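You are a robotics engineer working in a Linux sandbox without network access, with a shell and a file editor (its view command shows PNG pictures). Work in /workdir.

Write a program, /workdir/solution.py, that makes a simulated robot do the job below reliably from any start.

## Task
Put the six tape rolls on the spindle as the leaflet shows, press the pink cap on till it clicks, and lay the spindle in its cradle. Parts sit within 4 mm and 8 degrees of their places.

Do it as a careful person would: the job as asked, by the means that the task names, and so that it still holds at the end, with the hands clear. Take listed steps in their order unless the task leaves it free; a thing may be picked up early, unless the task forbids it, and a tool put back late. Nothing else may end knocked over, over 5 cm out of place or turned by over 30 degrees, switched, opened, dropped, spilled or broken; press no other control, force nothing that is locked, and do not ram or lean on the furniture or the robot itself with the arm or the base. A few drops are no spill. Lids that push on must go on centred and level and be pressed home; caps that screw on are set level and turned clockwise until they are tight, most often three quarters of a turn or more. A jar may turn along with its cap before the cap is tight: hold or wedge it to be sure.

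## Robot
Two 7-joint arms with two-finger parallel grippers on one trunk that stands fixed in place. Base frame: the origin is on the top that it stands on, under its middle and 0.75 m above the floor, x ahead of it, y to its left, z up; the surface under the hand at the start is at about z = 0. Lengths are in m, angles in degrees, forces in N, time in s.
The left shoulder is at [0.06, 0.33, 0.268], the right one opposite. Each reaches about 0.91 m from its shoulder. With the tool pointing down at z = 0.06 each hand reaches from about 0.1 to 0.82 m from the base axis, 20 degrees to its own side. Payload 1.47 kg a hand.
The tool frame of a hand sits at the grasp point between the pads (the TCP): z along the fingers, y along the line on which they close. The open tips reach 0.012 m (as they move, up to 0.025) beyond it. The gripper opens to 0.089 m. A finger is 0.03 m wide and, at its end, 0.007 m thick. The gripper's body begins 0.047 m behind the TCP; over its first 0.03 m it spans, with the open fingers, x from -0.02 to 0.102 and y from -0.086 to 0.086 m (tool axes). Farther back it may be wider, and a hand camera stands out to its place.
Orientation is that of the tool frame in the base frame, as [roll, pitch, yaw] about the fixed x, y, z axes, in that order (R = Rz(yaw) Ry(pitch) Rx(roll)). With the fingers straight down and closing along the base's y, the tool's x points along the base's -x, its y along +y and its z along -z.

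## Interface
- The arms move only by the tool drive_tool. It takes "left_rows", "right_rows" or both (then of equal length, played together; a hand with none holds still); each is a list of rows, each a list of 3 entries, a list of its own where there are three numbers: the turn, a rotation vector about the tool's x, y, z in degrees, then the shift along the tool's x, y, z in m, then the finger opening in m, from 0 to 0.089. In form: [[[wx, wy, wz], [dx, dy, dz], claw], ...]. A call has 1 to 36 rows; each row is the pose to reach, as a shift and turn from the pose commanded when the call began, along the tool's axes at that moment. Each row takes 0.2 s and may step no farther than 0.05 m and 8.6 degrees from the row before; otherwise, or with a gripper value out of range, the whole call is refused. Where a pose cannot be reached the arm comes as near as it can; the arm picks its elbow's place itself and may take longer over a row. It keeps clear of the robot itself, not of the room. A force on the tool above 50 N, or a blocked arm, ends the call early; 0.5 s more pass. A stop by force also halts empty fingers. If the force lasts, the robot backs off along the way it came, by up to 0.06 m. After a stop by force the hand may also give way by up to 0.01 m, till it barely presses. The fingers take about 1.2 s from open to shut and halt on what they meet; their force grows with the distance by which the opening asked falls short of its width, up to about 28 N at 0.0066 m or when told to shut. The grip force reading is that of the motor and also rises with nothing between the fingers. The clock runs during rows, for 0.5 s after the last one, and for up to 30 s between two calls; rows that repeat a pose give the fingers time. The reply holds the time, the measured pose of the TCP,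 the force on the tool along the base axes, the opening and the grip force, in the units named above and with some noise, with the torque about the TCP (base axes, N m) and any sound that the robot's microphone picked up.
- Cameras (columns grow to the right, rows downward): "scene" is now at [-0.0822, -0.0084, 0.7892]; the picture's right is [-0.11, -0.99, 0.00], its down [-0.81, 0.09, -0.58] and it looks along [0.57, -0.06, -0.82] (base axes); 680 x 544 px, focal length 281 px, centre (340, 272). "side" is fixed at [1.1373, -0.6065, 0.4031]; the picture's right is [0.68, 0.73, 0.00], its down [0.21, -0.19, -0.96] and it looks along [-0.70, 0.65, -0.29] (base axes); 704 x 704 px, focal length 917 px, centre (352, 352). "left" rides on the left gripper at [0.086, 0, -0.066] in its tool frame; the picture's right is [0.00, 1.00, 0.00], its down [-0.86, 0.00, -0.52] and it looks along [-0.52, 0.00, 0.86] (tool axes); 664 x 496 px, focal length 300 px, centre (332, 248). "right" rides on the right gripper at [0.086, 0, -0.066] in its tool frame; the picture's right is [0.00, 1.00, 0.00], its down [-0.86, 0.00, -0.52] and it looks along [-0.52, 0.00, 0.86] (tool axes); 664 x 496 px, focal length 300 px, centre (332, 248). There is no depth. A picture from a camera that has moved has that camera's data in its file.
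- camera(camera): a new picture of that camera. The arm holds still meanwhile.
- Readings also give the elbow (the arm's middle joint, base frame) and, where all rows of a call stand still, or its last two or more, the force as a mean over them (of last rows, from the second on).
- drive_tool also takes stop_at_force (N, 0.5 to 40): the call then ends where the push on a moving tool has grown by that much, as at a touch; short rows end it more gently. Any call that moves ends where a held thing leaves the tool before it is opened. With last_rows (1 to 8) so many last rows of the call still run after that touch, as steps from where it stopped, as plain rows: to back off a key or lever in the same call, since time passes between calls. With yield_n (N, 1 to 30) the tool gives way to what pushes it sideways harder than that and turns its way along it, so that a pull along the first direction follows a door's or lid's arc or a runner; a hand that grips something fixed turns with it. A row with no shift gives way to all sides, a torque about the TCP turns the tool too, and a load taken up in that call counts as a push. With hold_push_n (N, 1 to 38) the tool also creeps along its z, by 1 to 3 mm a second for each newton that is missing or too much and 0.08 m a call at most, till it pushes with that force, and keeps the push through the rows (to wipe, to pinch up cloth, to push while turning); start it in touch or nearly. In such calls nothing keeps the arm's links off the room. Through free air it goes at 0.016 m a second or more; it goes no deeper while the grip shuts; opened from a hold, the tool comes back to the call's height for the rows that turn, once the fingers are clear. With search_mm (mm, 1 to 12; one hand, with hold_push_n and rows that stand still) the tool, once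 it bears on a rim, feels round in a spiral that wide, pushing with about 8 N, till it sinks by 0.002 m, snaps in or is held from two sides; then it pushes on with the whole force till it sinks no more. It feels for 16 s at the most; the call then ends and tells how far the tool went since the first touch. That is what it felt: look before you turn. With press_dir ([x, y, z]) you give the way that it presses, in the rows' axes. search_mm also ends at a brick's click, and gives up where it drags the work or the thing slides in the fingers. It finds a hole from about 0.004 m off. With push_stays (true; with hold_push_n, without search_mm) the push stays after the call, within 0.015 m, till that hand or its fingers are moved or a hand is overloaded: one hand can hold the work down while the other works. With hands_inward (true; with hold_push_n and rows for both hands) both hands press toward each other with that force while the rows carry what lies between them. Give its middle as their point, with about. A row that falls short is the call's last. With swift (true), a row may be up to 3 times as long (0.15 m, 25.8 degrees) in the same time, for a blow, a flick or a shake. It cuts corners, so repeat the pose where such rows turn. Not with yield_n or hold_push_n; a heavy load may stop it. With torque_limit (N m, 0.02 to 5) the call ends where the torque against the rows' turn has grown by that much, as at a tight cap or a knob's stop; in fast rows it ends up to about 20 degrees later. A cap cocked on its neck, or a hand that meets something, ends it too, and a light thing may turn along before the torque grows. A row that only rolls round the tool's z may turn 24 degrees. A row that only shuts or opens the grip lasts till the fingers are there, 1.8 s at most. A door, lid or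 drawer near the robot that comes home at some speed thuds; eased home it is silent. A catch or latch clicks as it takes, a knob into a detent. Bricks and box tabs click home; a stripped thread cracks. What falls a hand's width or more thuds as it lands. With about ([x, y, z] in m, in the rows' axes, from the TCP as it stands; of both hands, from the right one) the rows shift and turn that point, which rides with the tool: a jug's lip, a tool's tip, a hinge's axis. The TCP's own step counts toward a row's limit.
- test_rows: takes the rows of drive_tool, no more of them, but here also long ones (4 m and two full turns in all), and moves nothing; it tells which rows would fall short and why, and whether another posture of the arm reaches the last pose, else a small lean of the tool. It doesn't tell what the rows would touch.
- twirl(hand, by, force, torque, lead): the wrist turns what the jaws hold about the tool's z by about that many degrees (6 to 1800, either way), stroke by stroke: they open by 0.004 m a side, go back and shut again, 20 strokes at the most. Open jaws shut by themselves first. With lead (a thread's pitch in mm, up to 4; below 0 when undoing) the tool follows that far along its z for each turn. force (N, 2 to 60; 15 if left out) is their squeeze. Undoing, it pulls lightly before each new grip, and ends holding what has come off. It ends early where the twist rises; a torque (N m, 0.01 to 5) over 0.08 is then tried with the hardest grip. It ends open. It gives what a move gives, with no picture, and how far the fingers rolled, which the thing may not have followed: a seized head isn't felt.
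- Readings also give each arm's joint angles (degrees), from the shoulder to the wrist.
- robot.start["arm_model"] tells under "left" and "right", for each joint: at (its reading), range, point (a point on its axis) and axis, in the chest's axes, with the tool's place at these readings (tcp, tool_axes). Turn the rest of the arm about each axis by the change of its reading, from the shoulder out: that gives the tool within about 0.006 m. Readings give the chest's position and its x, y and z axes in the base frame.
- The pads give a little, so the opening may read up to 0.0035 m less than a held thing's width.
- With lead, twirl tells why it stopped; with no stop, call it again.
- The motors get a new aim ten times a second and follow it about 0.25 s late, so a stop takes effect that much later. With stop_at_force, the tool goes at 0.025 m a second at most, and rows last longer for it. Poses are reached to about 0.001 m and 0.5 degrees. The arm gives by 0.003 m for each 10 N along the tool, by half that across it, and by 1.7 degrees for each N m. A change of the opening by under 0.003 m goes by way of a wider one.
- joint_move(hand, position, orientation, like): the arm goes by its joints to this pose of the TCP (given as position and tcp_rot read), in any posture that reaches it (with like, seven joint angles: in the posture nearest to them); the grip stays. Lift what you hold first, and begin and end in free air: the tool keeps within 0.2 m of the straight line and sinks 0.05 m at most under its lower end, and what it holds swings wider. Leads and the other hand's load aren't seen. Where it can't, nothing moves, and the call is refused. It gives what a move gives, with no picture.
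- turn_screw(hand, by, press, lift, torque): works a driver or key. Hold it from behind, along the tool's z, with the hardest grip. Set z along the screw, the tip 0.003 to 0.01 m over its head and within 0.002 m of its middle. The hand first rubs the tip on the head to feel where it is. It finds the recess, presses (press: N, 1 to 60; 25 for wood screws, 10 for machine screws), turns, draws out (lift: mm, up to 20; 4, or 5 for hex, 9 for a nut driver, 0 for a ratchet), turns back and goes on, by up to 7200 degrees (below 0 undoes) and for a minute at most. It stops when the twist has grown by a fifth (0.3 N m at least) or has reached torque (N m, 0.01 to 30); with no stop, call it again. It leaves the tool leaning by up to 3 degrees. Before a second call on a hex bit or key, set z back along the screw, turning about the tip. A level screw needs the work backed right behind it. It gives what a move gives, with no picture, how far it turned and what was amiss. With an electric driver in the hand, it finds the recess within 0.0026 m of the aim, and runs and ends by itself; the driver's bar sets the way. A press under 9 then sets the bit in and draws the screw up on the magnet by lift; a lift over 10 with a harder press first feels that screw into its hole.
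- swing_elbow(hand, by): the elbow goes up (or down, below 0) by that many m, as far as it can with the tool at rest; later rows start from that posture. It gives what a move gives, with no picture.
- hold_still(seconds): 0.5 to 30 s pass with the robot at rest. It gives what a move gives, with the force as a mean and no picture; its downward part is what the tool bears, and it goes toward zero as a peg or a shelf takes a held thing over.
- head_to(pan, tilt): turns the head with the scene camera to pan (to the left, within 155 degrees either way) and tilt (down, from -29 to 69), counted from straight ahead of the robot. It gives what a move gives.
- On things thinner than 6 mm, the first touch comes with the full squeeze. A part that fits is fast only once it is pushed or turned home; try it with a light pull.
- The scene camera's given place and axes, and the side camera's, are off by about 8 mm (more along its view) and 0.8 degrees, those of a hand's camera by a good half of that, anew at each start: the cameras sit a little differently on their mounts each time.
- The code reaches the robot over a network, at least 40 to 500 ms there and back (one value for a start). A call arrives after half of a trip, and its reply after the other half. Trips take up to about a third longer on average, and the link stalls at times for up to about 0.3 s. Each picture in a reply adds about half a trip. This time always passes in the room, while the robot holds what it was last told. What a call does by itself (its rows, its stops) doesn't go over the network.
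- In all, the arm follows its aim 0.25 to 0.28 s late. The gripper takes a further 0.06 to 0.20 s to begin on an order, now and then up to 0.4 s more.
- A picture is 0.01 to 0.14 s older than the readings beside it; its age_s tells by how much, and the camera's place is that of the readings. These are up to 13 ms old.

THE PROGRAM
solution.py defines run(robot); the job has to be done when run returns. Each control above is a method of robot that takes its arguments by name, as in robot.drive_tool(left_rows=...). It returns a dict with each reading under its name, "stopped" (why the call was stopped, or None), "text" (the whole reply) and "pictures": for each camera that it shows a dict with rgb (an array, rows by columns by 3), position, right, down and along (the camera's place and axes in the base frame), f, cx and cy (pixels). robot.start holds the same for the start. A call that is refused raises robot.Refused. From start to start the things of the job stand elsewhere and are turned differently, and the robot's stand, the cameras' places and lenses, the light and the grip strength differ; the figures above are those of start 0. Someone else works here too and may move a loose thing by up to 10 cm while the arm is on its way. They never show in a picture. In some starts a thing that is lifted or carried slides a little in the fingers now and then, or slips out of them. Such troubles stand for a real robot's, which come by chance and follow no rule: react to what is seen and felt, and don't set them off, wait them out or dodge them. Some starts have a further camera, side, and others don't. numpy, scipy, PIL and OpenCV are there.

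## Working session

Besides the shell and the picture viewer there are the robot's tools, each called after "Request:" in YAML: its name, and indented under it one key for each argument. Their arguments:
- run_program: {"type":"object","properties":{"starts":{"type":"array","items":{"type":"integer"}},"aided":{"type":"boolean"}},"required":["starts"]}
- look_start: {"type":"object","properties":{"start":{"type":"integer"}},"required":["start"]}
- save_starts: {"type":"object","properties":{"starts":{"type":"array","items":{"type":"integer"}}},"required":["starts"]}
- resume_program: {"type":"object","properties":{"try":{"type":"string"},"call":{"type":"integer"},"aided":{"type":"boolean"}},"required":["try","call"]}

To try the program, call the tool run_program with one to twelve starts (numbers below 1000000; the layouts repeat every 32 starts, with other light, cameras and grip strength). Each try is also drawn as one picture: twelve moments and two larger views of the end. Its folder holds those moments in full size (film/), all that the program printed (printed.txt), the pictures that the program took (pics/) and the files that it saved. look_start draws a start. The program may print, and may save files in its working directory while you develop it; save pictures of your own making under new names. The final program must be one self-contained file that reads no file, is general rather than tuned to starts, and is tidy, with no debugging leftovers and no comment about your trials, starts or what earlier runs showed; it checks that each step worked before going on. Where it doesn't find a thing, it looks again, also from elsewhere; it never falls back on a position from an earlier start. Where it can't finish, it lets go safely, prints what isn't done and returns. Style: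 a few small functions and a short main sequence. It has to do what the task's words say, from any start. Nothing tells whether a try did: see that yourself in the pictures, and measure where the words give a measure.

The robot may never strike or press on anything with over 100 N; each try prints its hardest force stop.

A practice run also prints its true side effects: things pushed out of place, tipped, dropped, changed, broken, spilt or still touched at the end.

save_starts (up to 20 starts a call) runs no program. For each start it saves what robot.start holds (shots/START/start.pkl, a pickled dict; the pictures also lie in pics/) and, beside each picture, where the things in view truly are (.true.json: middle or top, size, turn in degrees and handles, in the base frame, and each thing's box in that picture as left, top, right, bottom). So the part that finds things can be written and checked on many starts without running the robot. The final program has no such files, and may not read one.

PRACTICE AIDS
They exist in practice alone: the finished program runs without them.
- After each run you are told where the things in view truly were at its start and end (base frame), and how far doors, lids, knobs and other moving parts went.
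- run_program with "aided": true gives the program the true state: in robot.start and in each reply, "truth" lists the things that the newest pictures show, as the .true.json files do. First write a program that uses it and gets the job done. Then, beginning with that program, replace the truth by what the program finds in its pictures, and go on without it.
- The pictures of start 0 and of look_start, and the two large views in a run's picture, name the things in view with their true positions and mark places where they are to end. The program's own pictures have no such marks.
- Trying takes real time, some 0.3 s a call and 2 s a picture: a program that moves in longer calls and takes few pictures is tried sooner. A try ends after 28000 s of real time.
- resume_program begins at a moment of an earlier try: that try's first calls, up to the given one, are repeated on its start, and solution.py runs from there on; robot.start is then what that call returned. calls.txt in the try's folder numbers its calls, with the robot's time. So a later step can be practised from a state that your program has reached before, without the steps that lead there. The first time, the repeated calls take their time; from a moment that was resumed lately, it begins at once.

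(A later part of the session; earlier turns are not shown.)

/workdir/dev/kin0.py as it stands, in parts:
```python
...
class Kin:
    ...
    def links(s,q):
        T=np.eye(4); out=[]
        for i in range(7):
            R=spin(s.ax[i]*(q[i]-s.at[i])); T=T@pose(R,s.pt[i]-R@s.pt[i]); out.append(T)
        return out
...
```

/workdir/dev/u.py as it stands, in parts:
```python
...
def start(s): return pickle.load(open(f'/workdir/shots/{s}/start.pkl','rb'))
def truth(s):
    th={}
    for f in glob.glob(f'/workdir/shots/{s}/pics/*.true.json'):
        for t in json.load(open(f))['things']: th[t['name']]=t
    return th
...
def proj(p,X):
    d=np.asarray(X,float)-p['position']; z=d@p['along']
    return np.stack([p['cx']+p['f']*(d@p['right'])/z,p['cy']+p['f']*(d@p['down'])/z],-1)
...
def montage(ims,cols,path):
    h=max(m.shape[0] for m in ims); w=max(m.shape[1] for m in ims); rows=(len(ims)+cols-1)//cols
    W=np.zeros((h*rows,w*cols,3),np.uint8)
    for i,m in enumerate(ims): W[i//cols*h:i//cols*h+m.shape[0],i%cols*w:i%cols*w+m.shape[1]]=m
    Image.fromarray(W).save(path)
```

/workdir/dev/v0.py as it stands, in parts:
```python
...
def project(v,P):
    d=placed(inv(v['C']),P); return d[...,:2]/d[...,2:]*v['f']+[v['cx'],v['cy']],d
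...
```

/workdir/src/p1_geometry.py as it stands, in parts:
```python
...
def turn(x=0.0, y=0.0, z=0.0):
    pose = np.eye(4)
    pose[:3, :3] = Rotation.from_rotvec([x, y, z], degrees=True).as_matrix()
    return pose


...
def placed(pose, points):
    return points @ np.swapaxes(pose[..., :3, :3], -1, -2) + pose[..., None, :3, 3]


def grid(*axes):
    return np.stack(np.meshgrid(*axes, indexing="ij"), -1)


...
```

```bash
cd /workdir && cat dev/dims.py; cat solution.py; cat shots/0/pics/*scene*.true.json | head -80
```

```text
from v0 import *; from rect import cal; from ba import edges,prep
from scipy.optimize import least_squares
def joint(kind,items,keys,base):
    # items: (pose, views)
    x=np.r_[[base[k] for k in keys],np.zeros(6*len(items))]; nk=len(keys)
    def things(x):
        S=shapes({**base,**dict(zip(keys,x[:nk]))})[kind]; out=[]
        for i,(T,V) in enumerate(items):
            th=Thing(kind,None,S); y=x[nk+6*i:nk+6*i+6]; th.pose=T@shift(*y[:3]*MM)@turn(*y[3:]); out.append(th)
        return out
    import p1_geometry as G
    for it,R in enumerate([8,5,3,2,2,1.5,1.5]):
        # freeze sample counts
        tg=[]; x0=x.copy()
        for th,(T,V) in zip(things(x),items):
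            for v in V:
                uv,n,ok=contour(th,v); uv=np.clip(uv,-50,900); off,w=edges(v,uv,n,R); w=w*ok*visible(th,v); tg.append((uv+off[:,None]*n,n,w))
        def res(x):
            o=[]; k=0
            for th,(T,V) in zip(things(x),items):
                for v in V:
                    t,n,w=tg[k]; k+=1; uv=contour(th,v)[0]
                    if len(uv)!=len(t): return None
                    o.append((((uv-t)*n).sum(1)*w)[w>0])
            return np.concatenate(o)
        r=res(x); J=[]
        for j in range(len(x)):
            if j<nk and it<3: J.append(0*r); continue
            for e in(1e-3,-1e-3):
                y=x.copy(); y[j]+=e; q=res(y)
                if q is not None: J.append((q-r)/e); break
        J=np.array(J).T; dx=np.zeros(len(x))
        for _ in range(5):
            e=r+J@dx; W=1/(1+(e/(R/4))**2); dx=-np.linalg.solve(J.T@(J*W[:,None])+0.5*np.eye(len(x)),J.T@(W*r))
        x=x+dx
    print(kind,'mad',np.median(abs(e)).round(2),{k:round(float(v),2) for k,v in zip(keys,x)})
    for th in things(x): print('   ',th.pose[:3,3]*1e3,th.pose[:3,2])
    return things(x)
D={r:cal(r) for r in['006_start0','006_start20','005_start0','005_start3','005_start8','005_start14','005_start5']}
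def item(run,name,kind,near=0.27,R=np.eye(4)):
    V,th,x=D[run]; T=truepose(th[name],kind)@R
    return T,[v for v in V if norm(v['C'][:3,3]-T[:3,3])<near]
def overlay(th,v,half=90,k=4):
    uv,n,ok=contour(th,v); c=project(v,th.pose[:3,3][None])[0][0]
    M=np.array([[k,0,(half-c[0])*k],[0,k,(half-c[1])*k]]); m=cv2.warpAffine(v['rgb'],M,(2*half*k,2*half*k),flags=cv2.INTER_CUBIC)
    for p in uv[visible(th,v)]: cv2.circle(m,tuple(np.round(M@[*p,1]).astype(int)),1,(0,255,0),-1)
    return m
if __name__=='__main__':
    ims=[]
    it=[item('006_start0','blue tape roll','roll'),item('006_start20','blue tape roll','roll'),item('005_start3','yellow tape roll','roll')]
    t=joint('roll',it,['ro','ri','rw','h'],dict(ro=22.5,ri=15.5,rw=16.8,h=7.5)); ims.append(overlay(t[0],it[0][1][-1]))
    it=[item(r,'end cap','cap') for r in('005_start3','005_start5','005_start14')]
    t=joint('cap',it,['co','ci','ch'],dict(co=21,ci=5.2,ch=4)); ims.append(overlay(t[0],it[0][1][-1],45,8))
    it=[item('006_start0','tape spindle','spindle',R=turn(z=-69)@turn(y=94)),item('006_start20','tape spindle','spindle'),item('005_start3','tape spindle','spindle'),item('005_start8','tape spindle','spindle')]
    t=joint('spindle',it,['rp','rf','rb','z0','z1','z2','z3','z4'],dict(rp=5,rf=21,rb=14,z0=-67,z1=-53,z2=-45,z3=45,z4=67)); ims.append(overlay(t[0],it[0][1][-3],180,2))
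    it=[item('006_start0','wooden cradle','cradle'),item('006_start20','wooden cradle','cradle'),item('005_start14','wooden cradle','cradle')]
    b=dict(wb=29.5,pz=12,wm=19.5,wt=15.7,top=56,wc=8.5,ws=5.5,sb=39,xi=54,xo=62,py=31,p0=3,px=63)
    t=joint('cradle',it,[k for k in b if k!='top'],b); ims.append(overlay(t[0],D['006_start0'][0][7],180,2))
    montage(ims,2,'/workdir/pics/m.png')
import numpy as np
np.set_printoptions(suppress=True,linewidth=200)
from scipy.spatial.transform import Rotation as Rot
def pose(R=np.eye(3),p=(0,0,0)):
    T=np.eye(4); T[:3,:3]=R; T[:3,3]=p; return T
def spin(v): return Rot.from_rotvec(v,degrees=True).as_matrix()
def down(yaw,pitch=0):
    "tool down, its x (camera side) toward azimuth yaw; pitch>0 lowers the camera side"
    return spin([0,0,yaw])@np.diag([1.,-1,-1])@spin([0,-pitch,0])
class Kin:
    def __init__(s,start,h):
        m=start['arm_model'][h]; c=np.array(start['chest position'])
        s.at=np.array(m['at']); s.pt=np.array(m['point'])+c; s.ax=np.array(m['axis']); s.ax/=np.linalg.norm(s.ax,axis=1)[:,None]
        s.T0=pose(Rot.from_matrix(np.array(m['tool_axes']).T).as_matrix(),np.array(m['tcp'])+c); s.rng=np.array(m['range'])
    def links(s,q):
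        T=np.eye(4); out=[]
        for i in range(7):
            R=spin(s.ax[i]*(q[i]-s.at[i])); T=T@pose(R,s.pt[i]-R@s.pt[i]); out.append(T)
        return out
    def fk(s,q): return s.links(q)[-1]@s.T0
    def ik(s,T,q,j1=None):
        q=np.array(q,float)
        if j1 is not None: q[0]=j1
        for _ in range(80):
            L=s.links(q); C=L[-1]@s.T0
            e=np.r_[T[:3,3]-C[:3,3],0.3*Rot.from_matrix(T[:3,:3]@C[:3,:3].T).as_rotvec()]
            if np.abs(e).max()<1e-5: return q
            J=np.array([np.r_[np.cross(l[:3,:3]@a,C[:3,3]-l[:3,:3]@p-l[:3,3]),0.3*l[:3,:3]@a] for l,a,p in zip(L,s.ax,s.pt)]).T
            if j1 is not None: J[:,0]=0
            d=J.T@np.linalg.solve(J@J.T+1e-5*np.eye(6),e); d*=min(1,0.3/np.abs(d).max())
            q+=np.degrees(d)
        return None
def tcp(r,h): return pose(Rot.from_euler('xyz',r[h+'_tcp_rot'],degrees=True).as_matrix(),r[h+'_position'])
def jmove(robot,K,h,T,q,j1=None):
    q=K.ik(T,q,j1)
    r=robot.joint_move(hand=h,position=T[:3,3].tolist(),orientation=Rot.from_matrix(T[:3,:3]).as_euler('xyz',degrees=True).tolist(),like=q.tolist())
    q2=np.array(r[h+'_joint angles']); C=tcp(r,h)
    0 and print(h,'t',r['t'],'plan',q.round(1),'got',q2,'err mm',((C[:3,3]-T[:3,3])*1e3).round(1),'fk err',((K.fk(q2)[:3,3]-C[:3,3])*1e3).round(1),r['stopped'])
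    return r,q2
import pickle
def run(robot):
    s=robot.start; K={h:Kin(s,h) for h in('left','right')}; log=[]
    th={t['name']:np.array(t['centre']) for t in s['truth']}
    sg={'left':1,'right':-1}
    def go(h,T):
        p=T[:3,3]-0.247*T[:3,2]; az=-sg[h]*np.degrees(np.arctan2(p[1]-sg[h]*0.33,p[0]-0.06))
        yaw=np.degrees(np.arctan2(T[1,0],T[0,0]))
        j7=(az+sg[h]*yaw+180)%360-180
        q=K[h].ik(T,[az,10,0,110,0,60,j7],max(15,az))
        if q is None or abs(q[6])>173: print('skip',q); return None
        r,q=jmove(robot,K[h],h,T,q,q[0]); return r
    def shot(h,T,tag):
        r=go(h,T)
        if r is None: return
        r=robot.hold_still(seconds=0.5)
        p=robot.camera(camera=h)['pictures'][h]; log.append((h,tag,p,tcp(r,h)))
    park=lambda h: go(h,pose(down(-sg[h]*90),[0.48,sg[h]*0.28,0.3]))
    park('left'); park('right')
    by=th['tape board'][1]
    h='right'; g=-1
    shot(h,pose(down(180),[0.41,by+g*0.15,0.32]),'wide')
    shot(h,pose(down(0),[0.53,by+g*0.15,0.30]),'wide')
    shot(h,pose(down(-g*90),[0.45,by+g*0.10,0.26]),'wide')
    for yaw,pitch in[(0,0),(-g*90,-15),(-g*180,0)]:
        shot(h,pose(down(yaw,pitch),[0.39,by,0.18]),'socket')
    def close(c,yaw,pitch,z,tag,back=0):
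        R=down(yaw,pitch); P=np.array([c[0],c[1],z])+back*np.array([np.cos(np.radians(yaw)),np.sin(np.radians(yaw)),0])
        go(h,pose(down(yaw),[P[0],P[1],0.2])); shot(h,pose(R,P),tag); go(h,pose(down(yaw),[P[0],P[1],0.2]))
    c=th['wooden cradle']; cy=[t['yaw'] for t in s['truth'] if 'cradle' in t['name']][0]
    for d in (0,90,180):
        yaw=(cy+d+40)%360-40
        close(c,yaw,20,0.10,'cradle',0.05 if d!=90 else 0.0)
    c=th['tape spindle']
    if c[2]<0.04:
        for yaw in(21,200): close(c,yaw,-20,0.07,'spindle',-0.05)
    else:
        for yaw in(0,100): close(c,yaw,25,0.10,'spindle',0.06)
    for n in ['blue tape roll','end cap']:
        if th[n][1]<0.1:
            for yaw in(0,100): close(th[n],yaw,0,0.045,n,-0.02)
    pickle.dump((log,s['truth']),open('log.pkl','wb'))
{"time_s": 0.0, "things": [{"name": "wooden cradle", "centre": [0.54, -0.013, 0.036], "size": [0.126, 0.064, 0.056], "yaw": 59.0, "tilt": 0, "foot_top_z": [0.008, 0.064], "box": [304, 239, 344, 269]}, {"name": "tape spindle", "centre": [0.442, -0.145, 0.025], "size": [0.042, 0.042, 0.134], "yaw": -159.0, "tilt": 94, "foot_top_z": [-0.008, 0.058], "box": [347, 265, 382, 286]}, {"name": "red tape roll", "centre": [0.356, 0.174, 0.016], "size": [0.046, 0.046, 0.015], "yaw": -28.0, "tilt": 0, "foot_top_z": [0.008, 0.023], "box": [260, 300, 276, 314]}, {"name": "orange tape roll", "centre": [0.333, -0.219, 0.016], "size": [0.046, 0.046, 0.015], "yaw": 116.0, "tilt": 0, "foot_top_z": [0.008, 0.023], "box": [386, 294, 401, 309]}, {"name": "yellow tape roll", "centre": [0.618, -0.139, 0.008], "size": [0.046, 0.046, 0.015], "yaw": -96.0, "tilt": 0, "foot_top_z": [0.0, 0.015], "box": [350, 233, 362, 245]}, {"name": "green tape roll", "centre": [0.495, -0.311, 0.013], "size": [0.046, 0.046, 0.015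], "yaw": -26.0, "tilt": 15, "foot_top_z": [-0.002, 0.028], "box": [402, 253, 416, 266]}, {"name": "blue tape roll", "centre": [0.435, 0.052, 0.016], "size": [0.046, 0.046, 0.015], "yaw": -7.0, "tilt": 0, "foot_top_z": [0.008, 0.023], "box": [299, 276, 313, 289]}, {"name": "purple tape roll", "centre": [0.549, 0.13, 0.016], "size": [0.046, 0.046, 0.015], "yaw": -133.0, "tilt": 0, "foot_top_z": [0.008, 0.023], "box": [276, 251, 290, 264]}, {"name": "end cap", "centre": [0.459, 0.229, 0.01], "size": [0.042, 0.042, 0.008], "yaw": -120.0, "tilt": 16, "foot_top_z": [-0.002, 0.021], "box": [247, 276, 259, 288]}, {"name": "rack leaflet", "centre": [0.18, -0.045, 0.133], "size": [0.42, 0.193, 0.265], "yaw": 92.0, "tilt": 0, "foot_top_z": [0.0, 0.265], "box": [242, 317, 453, 404]}, {"name": "tape board", "centre": [0.45, -0.04, 0.012], "size": [0.52, 0.26, 0.023], "yaw": 90.0, "tilt": 0, "foot_top_z": [0.0, 0.023], "box": [253, 243, 419, 321]}]}
```

```bash
cd /workdir && cat dev/v0.py; ls start0/pics; python3 -c "
import pickle
s=pickle.load(open('shots/0/start.pkl','rb'))
print({k:(v if k not in('pictures',) else list(v)) for k,v in s.items() if k!='text'})
print({k:v for k,v in s['pictures']['scene'].items() if k!='rgb'})
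"
```

```text
import sys; sys.path.insert(0,'/workdir/src')
from p1_geometry import *
import pickle
from PIL import Image
from u import montage
np.set_printoptions(suppress=True,linewidth=200,precision=2)
def shapes(d={}):
    g=lambda k,v:d.get(k,v)
    S={}
    ro,ri,rw,h=g('ro',22.5),g('ri',15.5),g('rw',16.8),g('h',7.5)
    S['roll']=[Round([(ro,-h),(ro,h),(rw,h),(ri,h),(ri,-h),(rw,-h)])]
    co,ci,ch=g('co',21),g('ci',5.2),g('ch',4)
    S['cap']=[Round([(co,-ch),(co,ch),(ci,ch),(ci,-ch)])]
    rp,rf,rb=g('rp',5),g('rf',21),g('rb',14)
    z0,z1,z2,z3,z4=g('z0',-67),g('z1',-53),g('z2',-45),g('z3',45),g('z4',67)
    S['spindle']=[Round([(-9,z0),(rp,z0),(rp,z1),(rf,z1),(rf,z2),(rb,z2),(rb,z3),(rp,z3),(rp,z4),(-9,z4)])]
    wall=mirrored([(g('wb',29.5),g('pz',12)),(g('wm',19.5),40),(g('wt',15.7),g('top',56)),(g('wc',8.5),g('top',56)),(g('ws',5.5),52),(g('ws',5.5),42),(2.5,g('sb',39))])
    xi,xo=g('xi',54),g('xo',62)
    S['cradle']=[Prism(mirrored([(g('py',31),g('p0',3)),(g('py',31),g('pz',12))]),-g('px',63),g('px',63)),Prism(wall,xi,xo),Prism(wall,-xo,-xi)]
    return S
def project(v,P):
    d=placed(inv(v['C']),P); return d[...,:2]/d[...,2:]*v['f']+[v['cx'],v['cy']],d
def visible(th,v):
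    eye=v['C'][:3,3]; P,t=th.outline(placed(inv(th.pose),eye[None])[0]); W=placed(th.pose,P)
    ray=eye-W; ray/=norm(ray,axis=1,keepdims=True)
    s=np.r_[0.5,1,2,np.arange(3,140,3)]*MM
    return (th.distance(W[:,None]+ray[:,None]*s[:,None],within=0)>-0.1*MM).all(1)
def contour(th,v):
    eye=v['C'][:3,3]; P,t=th.outline(placed(inv(th.pose),eye[None])[0])
    uv,d=project(v,placed(th.pose,P)); t=project(v,placed(th.pose,P+0.01*t))[0]-uv; t/=norm(t,axis=1,keepdims=True)+1e-12
    return uv,np.stack([-t[:,1],t[:,0]],1),d[:,2]>0.02
def truepose(t,kind):
    T=shift(*t['centre'])
    if kind=='cradle': T=T@turn(z=t['yaw'])@shift(z=-0.028)
    return T
000_left.json
000_left.png
000_right.json
000_right.png
000_scene.json
000_scene.png
000_side.json
000_side.png
{'stopped': None, 't': 0.0, 'left_position': [0.3411, 0.1922, 0.3492], 'left_tcp_rot': [180.0, 0.0, -180.0], 'left_ft_force': [1.4, 0.2, -0.2], 'left_moment': [-0.02, -0.04, 0.0], 'left_gripper_width': 0.0888, 'left_grip_force': 0.0, 'left_joint angles': [61.9, -36.4, -24.7, 125.7, -14.4, 88.1, -138.0], 'left_elbow': [0.0146, 0.4616, 0.5321], 'right_position': [0.3763, -0.1087, 0.3399], 'right_tcp_rot': [180.0, 0.0, -180.0], 'right_ft_force': [0.1, 0.5, -0.2], 'right_moment': [-0.03, -0.03, 0.02], 'right_gripper_width': 0.0888, 'right_grip_force': 0.0, 'right_joint angles': [48.4, -18.3, -11.2, 116.7, -3.5, 81.3, -141.7], 'right_elbow': [0.0379, -0.3684, 0.5605], 'chest position': [-0.0002, 0.0001, 0.268], 'chest axes': [[1.0, -0.0002, 0.0], [0.0002, 1.0, 0.0], [0.0, 0.0, 1.0]], 'head pan, tilt': [-6.2, 54.9], 'pictures': ['scene', 'right', 'left', 'side'], 'arm_model': {'left': {'at': [61.92, -36.37, -24.74, 125.7, -14.39, 88.13, -137.97], 'range': [[-175.0, 175.0], [-116.0, 118.0], [-175.0, 175.0], [-3.0, 181.0],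 [-175.0, 175.0], [-95.0, 178.0], [-175.0, 175.0]], 'point': [[0.06, 0.33, 0.0], [0.06, 0.33, 0.0], [-0.0218, 0.4833, 0.236], [0.0157, 0.4598, 0.2642], [0.2846, 0.2432, 0.3281], [0.2846, 0.2432, 0.3281], [0.3411, 0.1923, 0.2311]], 'axis': [[0.0, 0.0, -1.0], [0.8823, 0.4707, 0.0], [0.2791, -0.5232, -0.8052], [0.6426, 0.7249, -0.2482], [-0.7423, 0.6692, 0.0325], [0.6696, 0.7427, 0.0002], [-0.0002, -0.0001, 1.0]], 'slides': [False, False, False, False, False, False, False], 'tcp': [0.3411, 0.1923, 0.0813], 'tool_axes': [[-1.0, 0.0001, -0.0001], [0.0001, 1.0, 0.0001], [0.0002, 0.0001, -1.0]]}, 'right': {'at': [48.39, -18.32, -11.16, 116.74, -3.53, 81.29, -141.67], 'range': [[-175.0, 175.0], [-116.0, 118.0], [-175.0, 175.0], [-3.0, 181.0], [-175.0, 175.0], [-95.0, 178.0], [-175.0, 175.0]], 'point': [[0.06, -0.33, 0.0], [0.06, -0.33, 0.0], [-0.0012, -0.3989, 0.2782], [0.0389, -0.3691, 0.2944], [0.3167, -0.1556, 0.3189], [0.3167, -0.1556, 0.3189], [0.3763, -0.1085, 0.2219]], 'axis': [[0.0, 0.0, 1.0], [-0.7476, 0.6641, 0.0], [-0.2088, -0.235, 0.9493], [-0.6115, 0.7889, 0.0608], [0.7755, 0.6128, -0.1516], [-0.62, 0.7846, 0.0], [-0.0001, -0.0001, -1.0]], 'slides': [False, False, False, False, False, False, False], 'tcp': [0.3763, -0.1085, 0.0721], 'tool_axes': [[-1.0, 0.0002, 0.0001], [0.0002, 1.0, -0.0001], [-0.0001, -0.0001, -1.0]]}}}
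{'position': array([-0.0822, -0.0084,  0.7892]), 'right': array([-0.1078, -0.9942,  0.    ]), 'down': array([-0.8131,  0.0882, -0.5754]), 'along': array([ 0.572 , -0.0621, -0.8179]), 'f': 280.6, 'cx': 340.0, 'cy': 272.0, 'age_s': 0.048}
```

View /workdir/start0/pics/000_side.png

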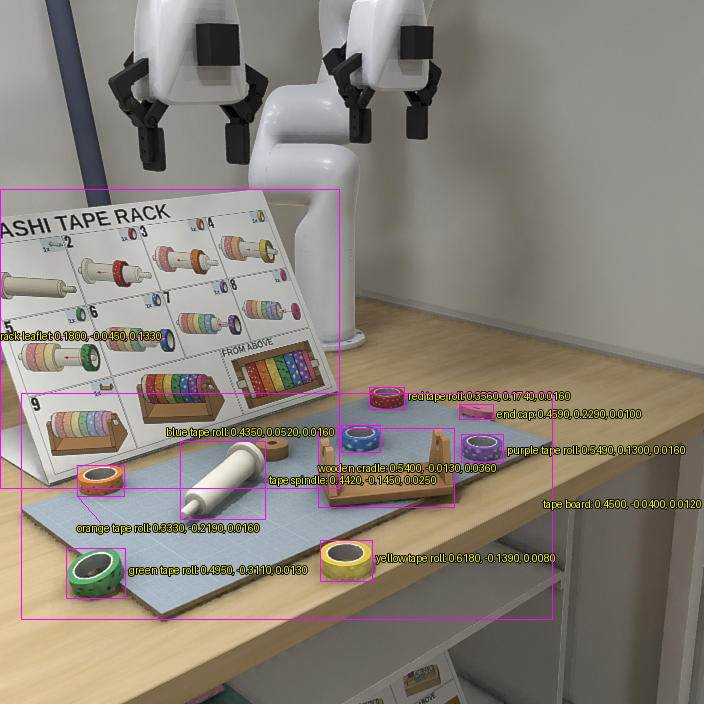

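View /workdir/start0/pics/000_scene.png

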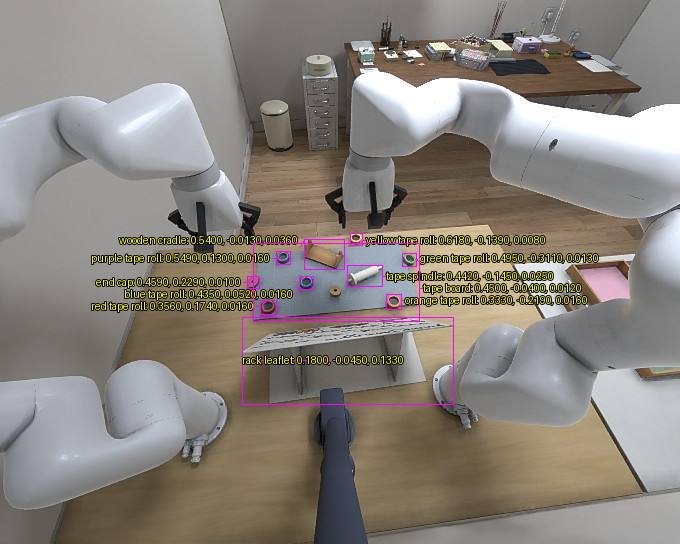

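```bash
cd /workdir/dev && cat > col.py <<'EOF'
from v0 import *; from rect import cal
import matplotlib; matplotlib.use('Agg'); import matplotlib.pyplot as plt
fig,ax=plt.subplots(2,2,figsize=(18,16)); ax=ax.ravel()
cols={'red':'red','orange':'orange','yellow':'gold','green':'green','blue':'blue','purple':'purple','end':'hotpink','wooden':'saddlebrown','spindle':'k','table':'tan','mat':'cyan','leaf':'gray'}
rng=np.random.default_rng(0); D={k:[] for k in cols}
def samp(v,P):
    uv,d=project(v,P); ok=(d[:,2]>.03)&(uv[:,0]>2)&(uv[:,0]<660)&(uv[:,1]>2)&(uv[:,1]<310); uv=uv[ok].round().astype(int)
    return v['img'][uv[:,1],uv[:,0]]
for run in ['005_start0','005_start1','005_start3','005_start5','005_start8','005_start14','006_start20']:
    V,th,x=cal(run); by=th['tape board']['centre'][1]
    for h in('left','right'):
        W=[v for v in V if v['hand']==h]
        if not W: continue
        M=np.c_[rng.uniform(.33,.57,500),rng.uniform(by-.25,by+.25,500),np.full(500,.008)]
        ms=np.array([np.median(samp(v,M),0) for v in W if len(samp(v,M))>30]); ch=ms/ms.mean(1,keepdims=True)
        m=np.median(ch,0); print(run,h,m.round(3),ch.std(0).round(3),ms.mean(1).round(0))
        g=np.array([.9,1,1.1])/m
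        for v in W:
            def add(k,P):
                c=samp(v,P)*g
                if len(c): D[k].append(c)
            add('mat',M[:20]); add('table',np.c_[rng.uniform(.59,.64,20),rng.uniform(-.4,.4,20),np.zeros(20)])
            for n,t in th.items():
                c=np.array(t['centre'])+[x[16]-.45,x[17]-by,0]; a=rng.uniform(0,6.28,12); eye=v['C'][:3,3]; az=np.arctan2(*(eye-c)[1::-1])+rng.uniform(-1,1,12)
                if t['tilt']>2: continue
                if 'roll' in n:
                    add(n.split()[0],c+np.c_[.0197*np.cos(a),.0197*np.sin(a),.0072+0*a])
                    if norm((eye-c)[:2])>0.6*eye[2]: add(n.split()[0],c+np.c_[.0225*np.cos(az),.0225*np.sin(az),0*a])
                if 'cap' in n: add('end',c+np.c_[.014*np.cos(a),.014*np.sin(a),.004+0*a])
                if 'spindle' in n: add('spindle',c+np.c_[0*a,0*a,rng.uniform(-.04,.04,12)])
                if 'cradle' in n: add('wooden',c+placed(turn(z=t['yaw']),np.c_[rng.uniform(-.06,.06,12),rng.uniform(-.025,.025,12),0*a-.018]))
for k,c in D.items():
    if not c: continue
    c=np.vstack(c); L=np.log(c+8); u,w=L[:,0]-L[:,1],L[:,2]-L[:,1]
    ax[0].scatter(u,w,s=3,c=cols[k]); hsv=cv2.cvtColor(c[None].astype(np.float32),cv2.COLOR_RGB2HSV)[0]
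    ax[1].scatter((hsv[:,0]+60)%360-60,hsv[:,1],s=3,c=cols[k]); ax[2].scatter((hsv[:,0]+60)%360-60,hsv[:,2],s=3,c=cols[k]); ax[3].scatter(hsv[:,1],hsv[:,2],s=3,c=cols[k])
    print(k,len(c),'h',np.percentile((hsv[:,0]+60)%360-60,[5,25,50,75,95]).round(0),'s',np.percentile(hsv[:,1],[5,25,50,75,95]).round(2),'v',np.percentile(hsv[:,2],[5,50,95]).round(0))
for a in ax: a.grid()
plt.tight_layout(); plt.savefig('/workdir/pics/col.png',dpi=70)
EOF
python3 col.py
```

```text
Traceback (most recent call last):
  File "/workdir/dev/col.py", line 2, in <module>
    import matplotlib; matplotlib.use('Agg'); import matplotlib.pyplot as plt
    ^^^^^^^^^^^^^^^^^
ModuleNotFoundError: No module named 'matplotlib'
```

```bash
cd /workdir/dev && python3 - <<'EOF'
s=open('col.py').read()
s=s.replace("import matplotlib; matplotlib.use('Agg'); import matplotlib.pyplot as plt\nfig,ax=plt.subplots(2,2,figsize=(18,16)); ax=ax.ravel()\n","""from PIL import ImageColor
class Ax:
    def __init__(s,r): s.r=r; s.m=np.full((600,750,3),255,np.uint8)
    def px(s,x,y): r=s.r; return np.c_[(np.asarray(x)-r[0])/(r[1]-r[0])*750,600-(np.asarray(y)-r[2])/(r[3]-r[2])*600].astype(int)
    def scatter(s,x,y,c,**k):
        for p in s.px(x,y): cv2.circle(s.m,tuple(p),1,ImageColor.getrgb(c.replace('k','black') if c=='k' else c),-1)
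    def grid(s):
        r=s.r
        for v in np.arange(r[0],r[1],r[4]): p=s.px([v],[r[2]])[0]; s.m[::4,p[0]]=0; cv2.putText(s.m,f'{v:.2g}' if abs(v)<9 else str(v),(p[0],595),0,.4,0)
        for v in np.arange(r[2],r[3],r[5])[1:]: p=s.px([r[0]],[v])[0]; s.m[p[1],::4]=0; cv2.putText(s.m,f'{v:.2g}' if abs(v)<9 else str(v),(0,p[1]),0,.4,0)
ax=[Ax((-1.5,1.75,-1.5,1,.25,.25)),Ax((-60,300,0,1,20,.1)),Ax((-60,300,0,300,20,50)),Ax((0,1,0,300,.1,50))]
""").replace("s=3,","").replace("plt.tight_layout(); plt.savefig('/workdir/pics/col.png',dpi=70)","montage([a.m for a in ax],2,'/workdir/pics/col.png')")
open('col.py','w').write(s)
EOF
python3 col.py
```

```text
005_start0 left [0.96 1.   1.04] [0.01 0.   0.01] [142. 154. 155. 142. 146. 137. 139. 151. 152. 139. 141.]
005_start0 right [0.99 1.   1.02] [0.02 0.01 0.01] [130. 125. 151. 140. 123. 135. 136. 128. 120. 121. 114. 126. 130.]
005_start1 left [0.97 1.02 1.01] [0.01 0.   0.01] [180. 177. 162. 143. 152. 157. 158. 175. 165. 161. 169.]
005_start1 right [1.03 1.   0.97] [0.01 0.01 0.01] [149. 145. 138. 136. 135. 136. 124. 148. 165. 119. 118. 131. 121.]
005_start3 left [1. 1. 1.] [0. 0. 0.] [179. 179. 159. 159. 183. 164. 171. 164. 171. 170. 163. 165. 159. 150. 165.]
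005_start3 right [0.98 0.99 1.03] [0. 0. 0.] [132. 126. 132. 137. 120. 137. 129. 147. 138.]
005_start5 left [1.   1.01 0.99] [0. 0. 0.] [158. 159. 153. 151. 163. 162. 163. 153. 181. 148. 169. 158. 156. 156. 160.]
005_start5 right [1.02 1.01 0.98] [0.01 0.01 0.01] [153. 148. 157. 123. 140. 164. 142. 159. 183.]
005_start8 left [0.99 1.   1.01] [0.02 0.   0.01] [168. 185. 161. 162. 173. 175. 177. 172. 164. 166. 153. 156. 152.]
005_start8 right [1.01 0.99 0.99] [0.01 0.   0.01] [161. 152. 149. 145. 135. 151. 167. 146. 139. 141. 148.]
005_start14 left [0.96 0.98 1.06] [0.01 0.   0.01] [182. 176. 182. 158. 159. 155. 150.]
005_start14 right [1.06 1.   0.94] [0.02 0.01 0.02] [187. 171. 189. 167. 191. 162. 181. 174. 136. 155. 155. 191. 211. 189. 165. 192. 158.]
006_start20 right [1. 1. 1.] [0.07 0.02 0.08] [130. 123. 137. 135. 130. 141. 110. 112. 106. 104. 145.  50.]
red 970 h [-5. -2. -0.  3. 19.] s [0.25 0.5  0.57 0.61 0.65] v [ 66. 122. 197.]
orange 1689 h [23. 25. 27. 28. 30.] s [0.42 0.52 0.57 0.62 0.69] v [ 70. 172. 224.]
yellow 1307 h [49. 53. 54. 56. 58.] s [0.37 0.47 0.55 0.62 0.69] v [ 81. 165. 227.]
green 925 h [102. 137. 142. 145. 149.] s [0.31 0.37 0.4  0.43 0.47] v [ 54. 141. 201.]
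blue 1730 h [211. 214. 216. 217. 218.] s [0.26 0.49 0.56 0.62 0.67] v [ 68. 152. 249.]
purple 1067 h [251. 255. 258. 260. 267.] s [0.29 0.38 0.44 0.48 0.5 ] v [ 80. 137. 211.]
end 575 h [-52. -34. -31. -24. 292.] s [0.19 0.27 0.37 0.41 0.45] v [129. 202. 241.]
wooden 856 h [31. 32. 33. 35. 36.] s [0.28 0.33 0.37 0.41 0.46] v [ 62. 147. 203.]
spindle 571 h [ 45.  61.  82. 113. 160.] s [0.03 0.03 0.05 0.08 0.12] v [ 99. 146. 212.]
table 1085 h [32. 42. 44. 46. 77.] s [0.16 0.23 0.25 0.29 0.41] v [ 91. 173. 220.]
mat 1955 h [ 33. 207. 209. 210. 211.] s [0.15 0.19 0.2  0.22 0.37] v [ 90. 167. 219.]
```

View /workdir/pics/col.png

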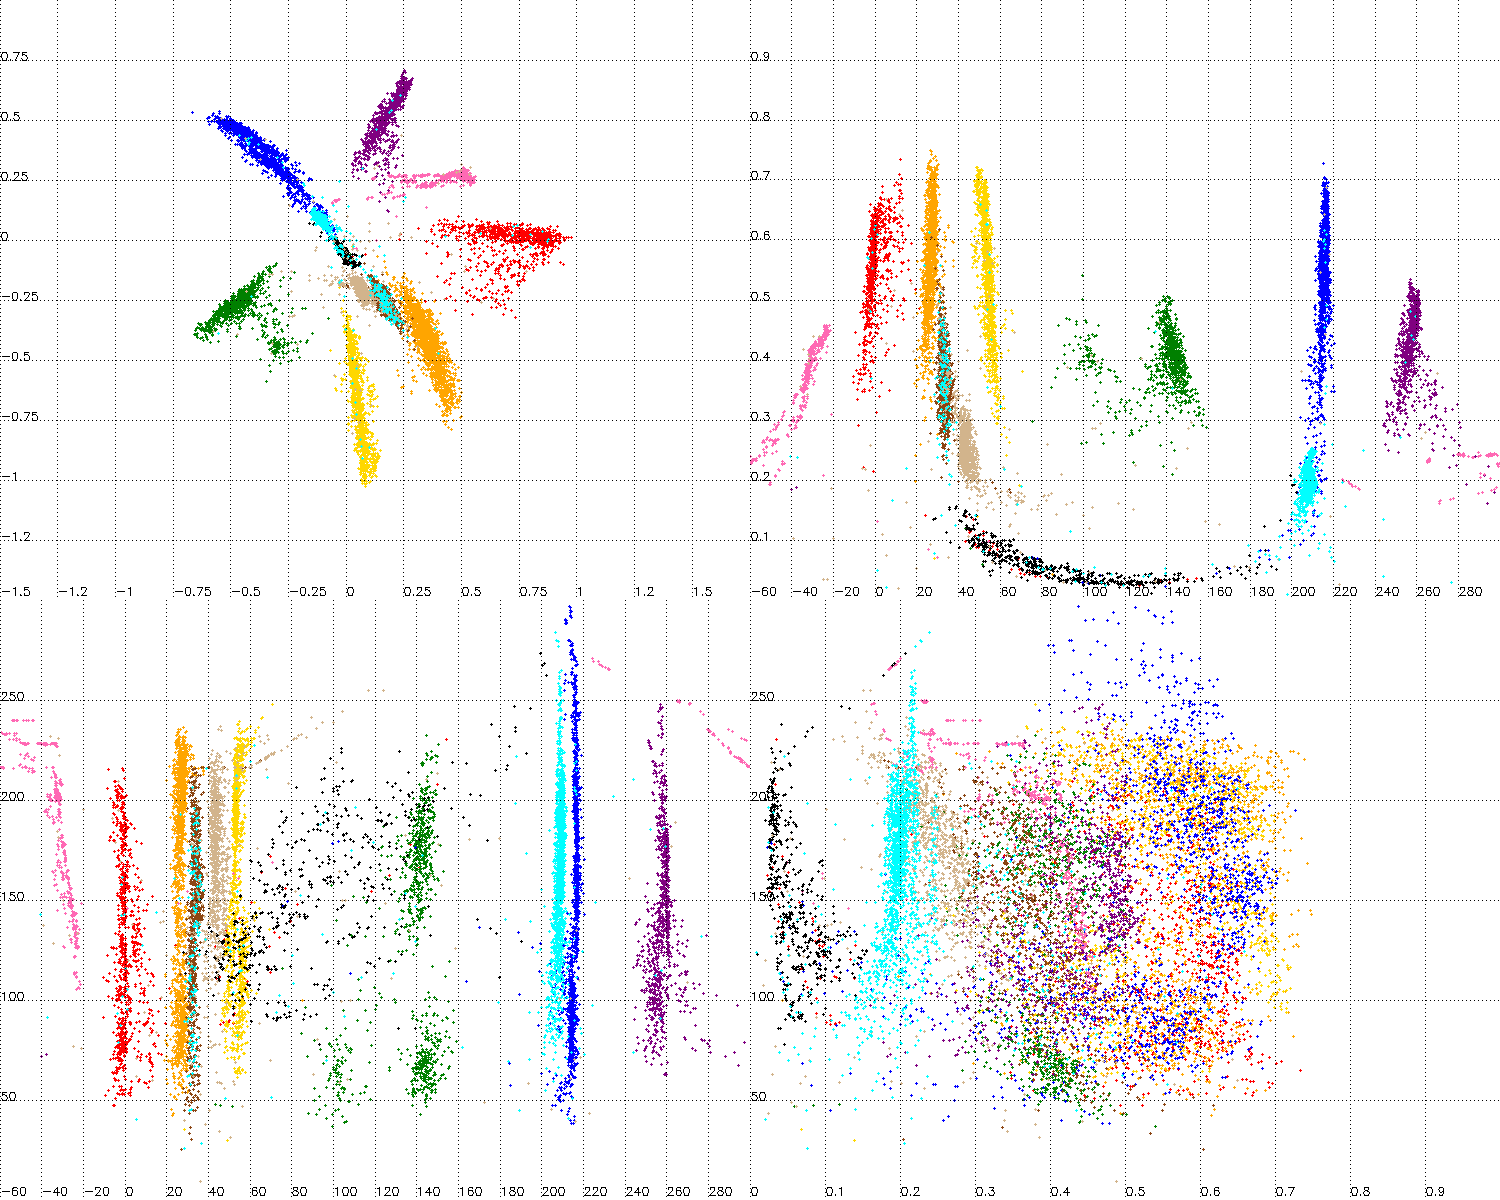

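```bash
cd /workdir/dev && cat > arm_ov.py <<'EOF'
from u import *; from kin0 import *
import sys
def balls(K,q,s):
    L=[np.eye(4)]+K.links(q); P=np.array([l[:3,:3]@p+l[:3,3] for l,p in zip(L,K.pt)]); A=np.array([l[:3,:3]@a for l,a in zip(L,K.ax)])
    up=P[2]-P[1]; up/=np.linalg.norm(up); fo=A[4]*np.sign(A[4]@(P[4]-P[3]))
    ch=[P[1],P[1]+s[0]*.075*A[1],P[1]+s[0]*.07*A[1]+.11*up,P[1]+.19*up,P[2],P[3],P[3]+s[1]*.07*A[3],P[4]-.24*fo+s[1]*.05*A[3],P[4]-.17*fo,P[4],P[4]+s[2]*.05*A[5],P[4],P[6]+(P[4]-P[6])@A[6]*A[6],P[6]]
    return np.vstack([np.linspace(a,b,3,endpoint=False) for a,b in zip(ch,ch[1:])]),P,A
ims=[]
for n in(0,3,5,8):
    s=start(n)
    for cam in('scene',):
        if cam not in s['pictures']: continue
        p=s['pictures'][cam]; k=1.4; m=cv2.resize(p['rgb'],None,fx=k,fy=k)
        for h in('left','right'):
            K=Kin(s,h); B,P,A=balls(K,s[h+'_joint angles'],(-1,1,1) if h=='left' else (1,-1,-1))
            if n==0: print(h,P.round(3),A.round(2))
            for b in B:
                z=(b-p['position'])@p['along']; cv2.circle(m,tuple((proj(p,b)*k).astype(int)),int(.05*p['f']*k/z),(255,0,0),1)
        ims.append(m)
montage(ims,2,'/workdir/pics/m.png')
EOF
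python3 arm_ov.py; cd ..; python3 - <<'EOF'
import sys; sys.path.insert(0,'dev')
from u import *
for s in range(22):
    t=truth(s); by=t['tape board']['centre'][1]
    print(s,by,[(n.split()[-1],t[n]['centre'],t[n]['yaw'],t[n]['tilt']) for n in('wooden cradle','tape spindle','end cap') if n in t])
EOF
```

```text
left [[ 0.06   0.33   0.268]
 [ 0.06   0.33   0.268]
 [-0.022  0.483  0.504]
 [ 0.015  0.46   0.532]
 [ 0.284  0.243  0.596]
 [ 0.284  0.243  0.596]
 [ 0.341  0.192  0.499]] [[ 0.    0.   -1.  ]
 [ 0.88  0.47  0.  ]
 [ 0.28 -0.52 -0.8 ]
 [ 0.64  0.72 -0.25]
 [-0.74  0.67  0.03]
 [ 0.67  0.74  0.  ]
 [-0.    0.    1.  ]]
right [[ 0.06  -0.33   0.268]
 [ 0.06  -0.33   0.268]
 [-0.001 -0.399  0.546]
 [ 0.039 -0.369  0.562]
 [ 0.317 -0.156  0.587]
 [ 0.317 -0.156  0.587]
 [ 0.376 -0.108  0.49 ]] [[ 0.    0.    1.  ]
 [-0.75  0.66  0.  ]
 [-0.21 -0.23  0.95]
 [-0.61  0.79  0.06]
 [ 0.78  0.61 -0.15]
 [-0.62  0.78  0.  ]
 [-0.    0.   -1.  ]]
0 -0.04 [('cradle', [0.54, -0.013, 0.036], 59.0, 0), ('spindle', [0.442, -0.145, 0.025], -159.0, 94), ('cap', [0.459, 0.229, 0.01], -120.0, 16)]
1 0.01 [('cradle', [0.556, -0.018, 0.036], -142.0, 0), ('spindle', [0.27, -0.174, 0.054], -65.0, 41), ('cap', [0.587, 0.138, 0.01], 179.0, 17)]
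2 -0.04 [('cradle', [0.544, -0.057, 0.036], -77.0, 0), ('spindle', [0.586, -0.285, 0.067], 133.0, 0), ('cap', [0.519, 0.083, 0.012], 146.0, 0)]
3 0.06 [('cradle', [0.397, 0.331, 0.033], 114.0, 5), ('spindle', [0.537, 0.051, 0.075], -177.0, 0), ('cap', [0.367, -0.063, 0.012], -105.0, 0)]
4 -0.04 [('cradle', [0.468, -0.036, 0.036], 69.0, 0), ('spindle', [0.43, -0.316, 0.067], -24.0, 0), ('cap', [0.309, -0.099, 0.009], 83.0, 15)]
5 0.06 [('cradle', [0.588, 0.042, 0.034], 108.0, 10), ('spindle', [0.34, 0.025, 0.075], -115.0, 0), ('cap', [0.356, 0.122, 0.012], 27.0, 0)]
6 0.06 [('cradle', [0.391, -0.197, 0.036], -152.0, 0), ('spindle', [0.35, 0.268, 0.075], 4.0, 0), ('cap', [0.472, 0.044, 0.012], 1.0, 0)]
7 -0.04 [('cradle', [0.459, 0.079, 0.036], 178.0, 0), ('spindle', [0.591, -0.02, 0.067], -13.0, 0), ('cap', [0.448, 0.166, 0.012], -72.0, 0)]
8 0.06 [('cradle', [0.548, 0.122, 0.036], -82.0, 0), ('spindle', [0.562, 0.329, 0.067], -108.0, 0), ('cap', [0.581, -0.003, 0.012], -94.0, 22)]
9 -0.04 [('cradle', [0.48, -0.011, 0.036], -84.0, 0), ('spindle', [0.553, 0.174, 0.075], -155.0, 0), ('cap', [0.315, -0.039, 0.01], 46.0, 19)]
10 0.06 [('cradle', [0.361, -0.046, 0.036], 57.0, 0), ('spindle', [0.591, 0.075, 0.067], 73.0, 0), ('cap', [0.316, 0.128, 0.011], 25.0, 20)]
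11 0.06 [('cradle', [0.562, 0.191, 0.035], -179.0, 2), ('spindle', [0.346, 0.062, 0.075], 48.0, 0), ('cap', [0.611, -0.092, 0.004], -131.0, 0)]
12 -0.04 [('cradle', [0.516, -0.04, 0.036], 90.0, 0), ('spindle', [0.481, -0.187, 0.075], 46.0, 0), ('cap', [0.315, 0.027, 0.011], -100.0, 19)]
13 -0.04 [('cradle', [0.566, -0.071, 0.036], -55.0, 0), ('spindle', [0.4, -0.002, 0.075], -161.0, 0), ('cap', [0.314, 0.066, 0.01], 3.0, 18)]
14 -0.09 [('cradle', [0.486, -0.131, 0.036], -86.0, 0), ('spindle', [0.556, -0.376, 0.067], -154.0, 0), ('cap', [0.37, -0.319, 0.012], 21.0, 0)]
15 -0.04 [('cradle', [0.466, -0.084, 0.036], 89.0, 0), ('spindle', [0.322, -0.003, 0.075], 166.0, 0), ('cap', [0.591, -0.03, 0.009], -134.0, 15)]
16 0.06 [('cradle', [0.596, 0.05, 0.033], 97.0, 10), ('spindle', [0.605, -0.094, 0.067], 68.0, 0), ('cap', [0.534, -0.095, 0.012], -163.0, 0)]
17 -0.04 [('cradle', [0.485, -0.056, 0.036], 72.0, 0), ('spindle', [0.443, -0.32, 0.067], -164.0, 0), ('cap', [0.488, -0.245, 0.012], 75.0, 0)]
18 -0.04 [('cradle', [0.492, -0.132, 0.036], 156.0, 0), ('spindle', [0.367, 0.1, 0.075], 124.0, 0), ('cap', [0.311, -0.055, 0.01], -10.0, 16)]
19 -0.04 [('cradle', [0.368, 0.176, 0.036], -165.0, 0), ('spindle', [0.314, -0.158, 0.067], 47.0, 0), ('cap', [0.608, 0.128, 0.004], -33.0, 0)]
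20 -0.04 [('cradle', [0.516, -0.04, 0.036], 90.0, 0), ('spindle', [0.468, -0.18, 0.075], 17.0, 0), ('cap', [0.581, 0.176, 0.012], -66.0, 23)]
21 -0.04 [('cradle', [0.598, -0.198, 0.033], 101.0, 9), ('spindle', [0.453, -0.19, 0.075], -22.0, 0), ('cap', [0.335, 0.168, 0.012], -41.0, 0)]
```

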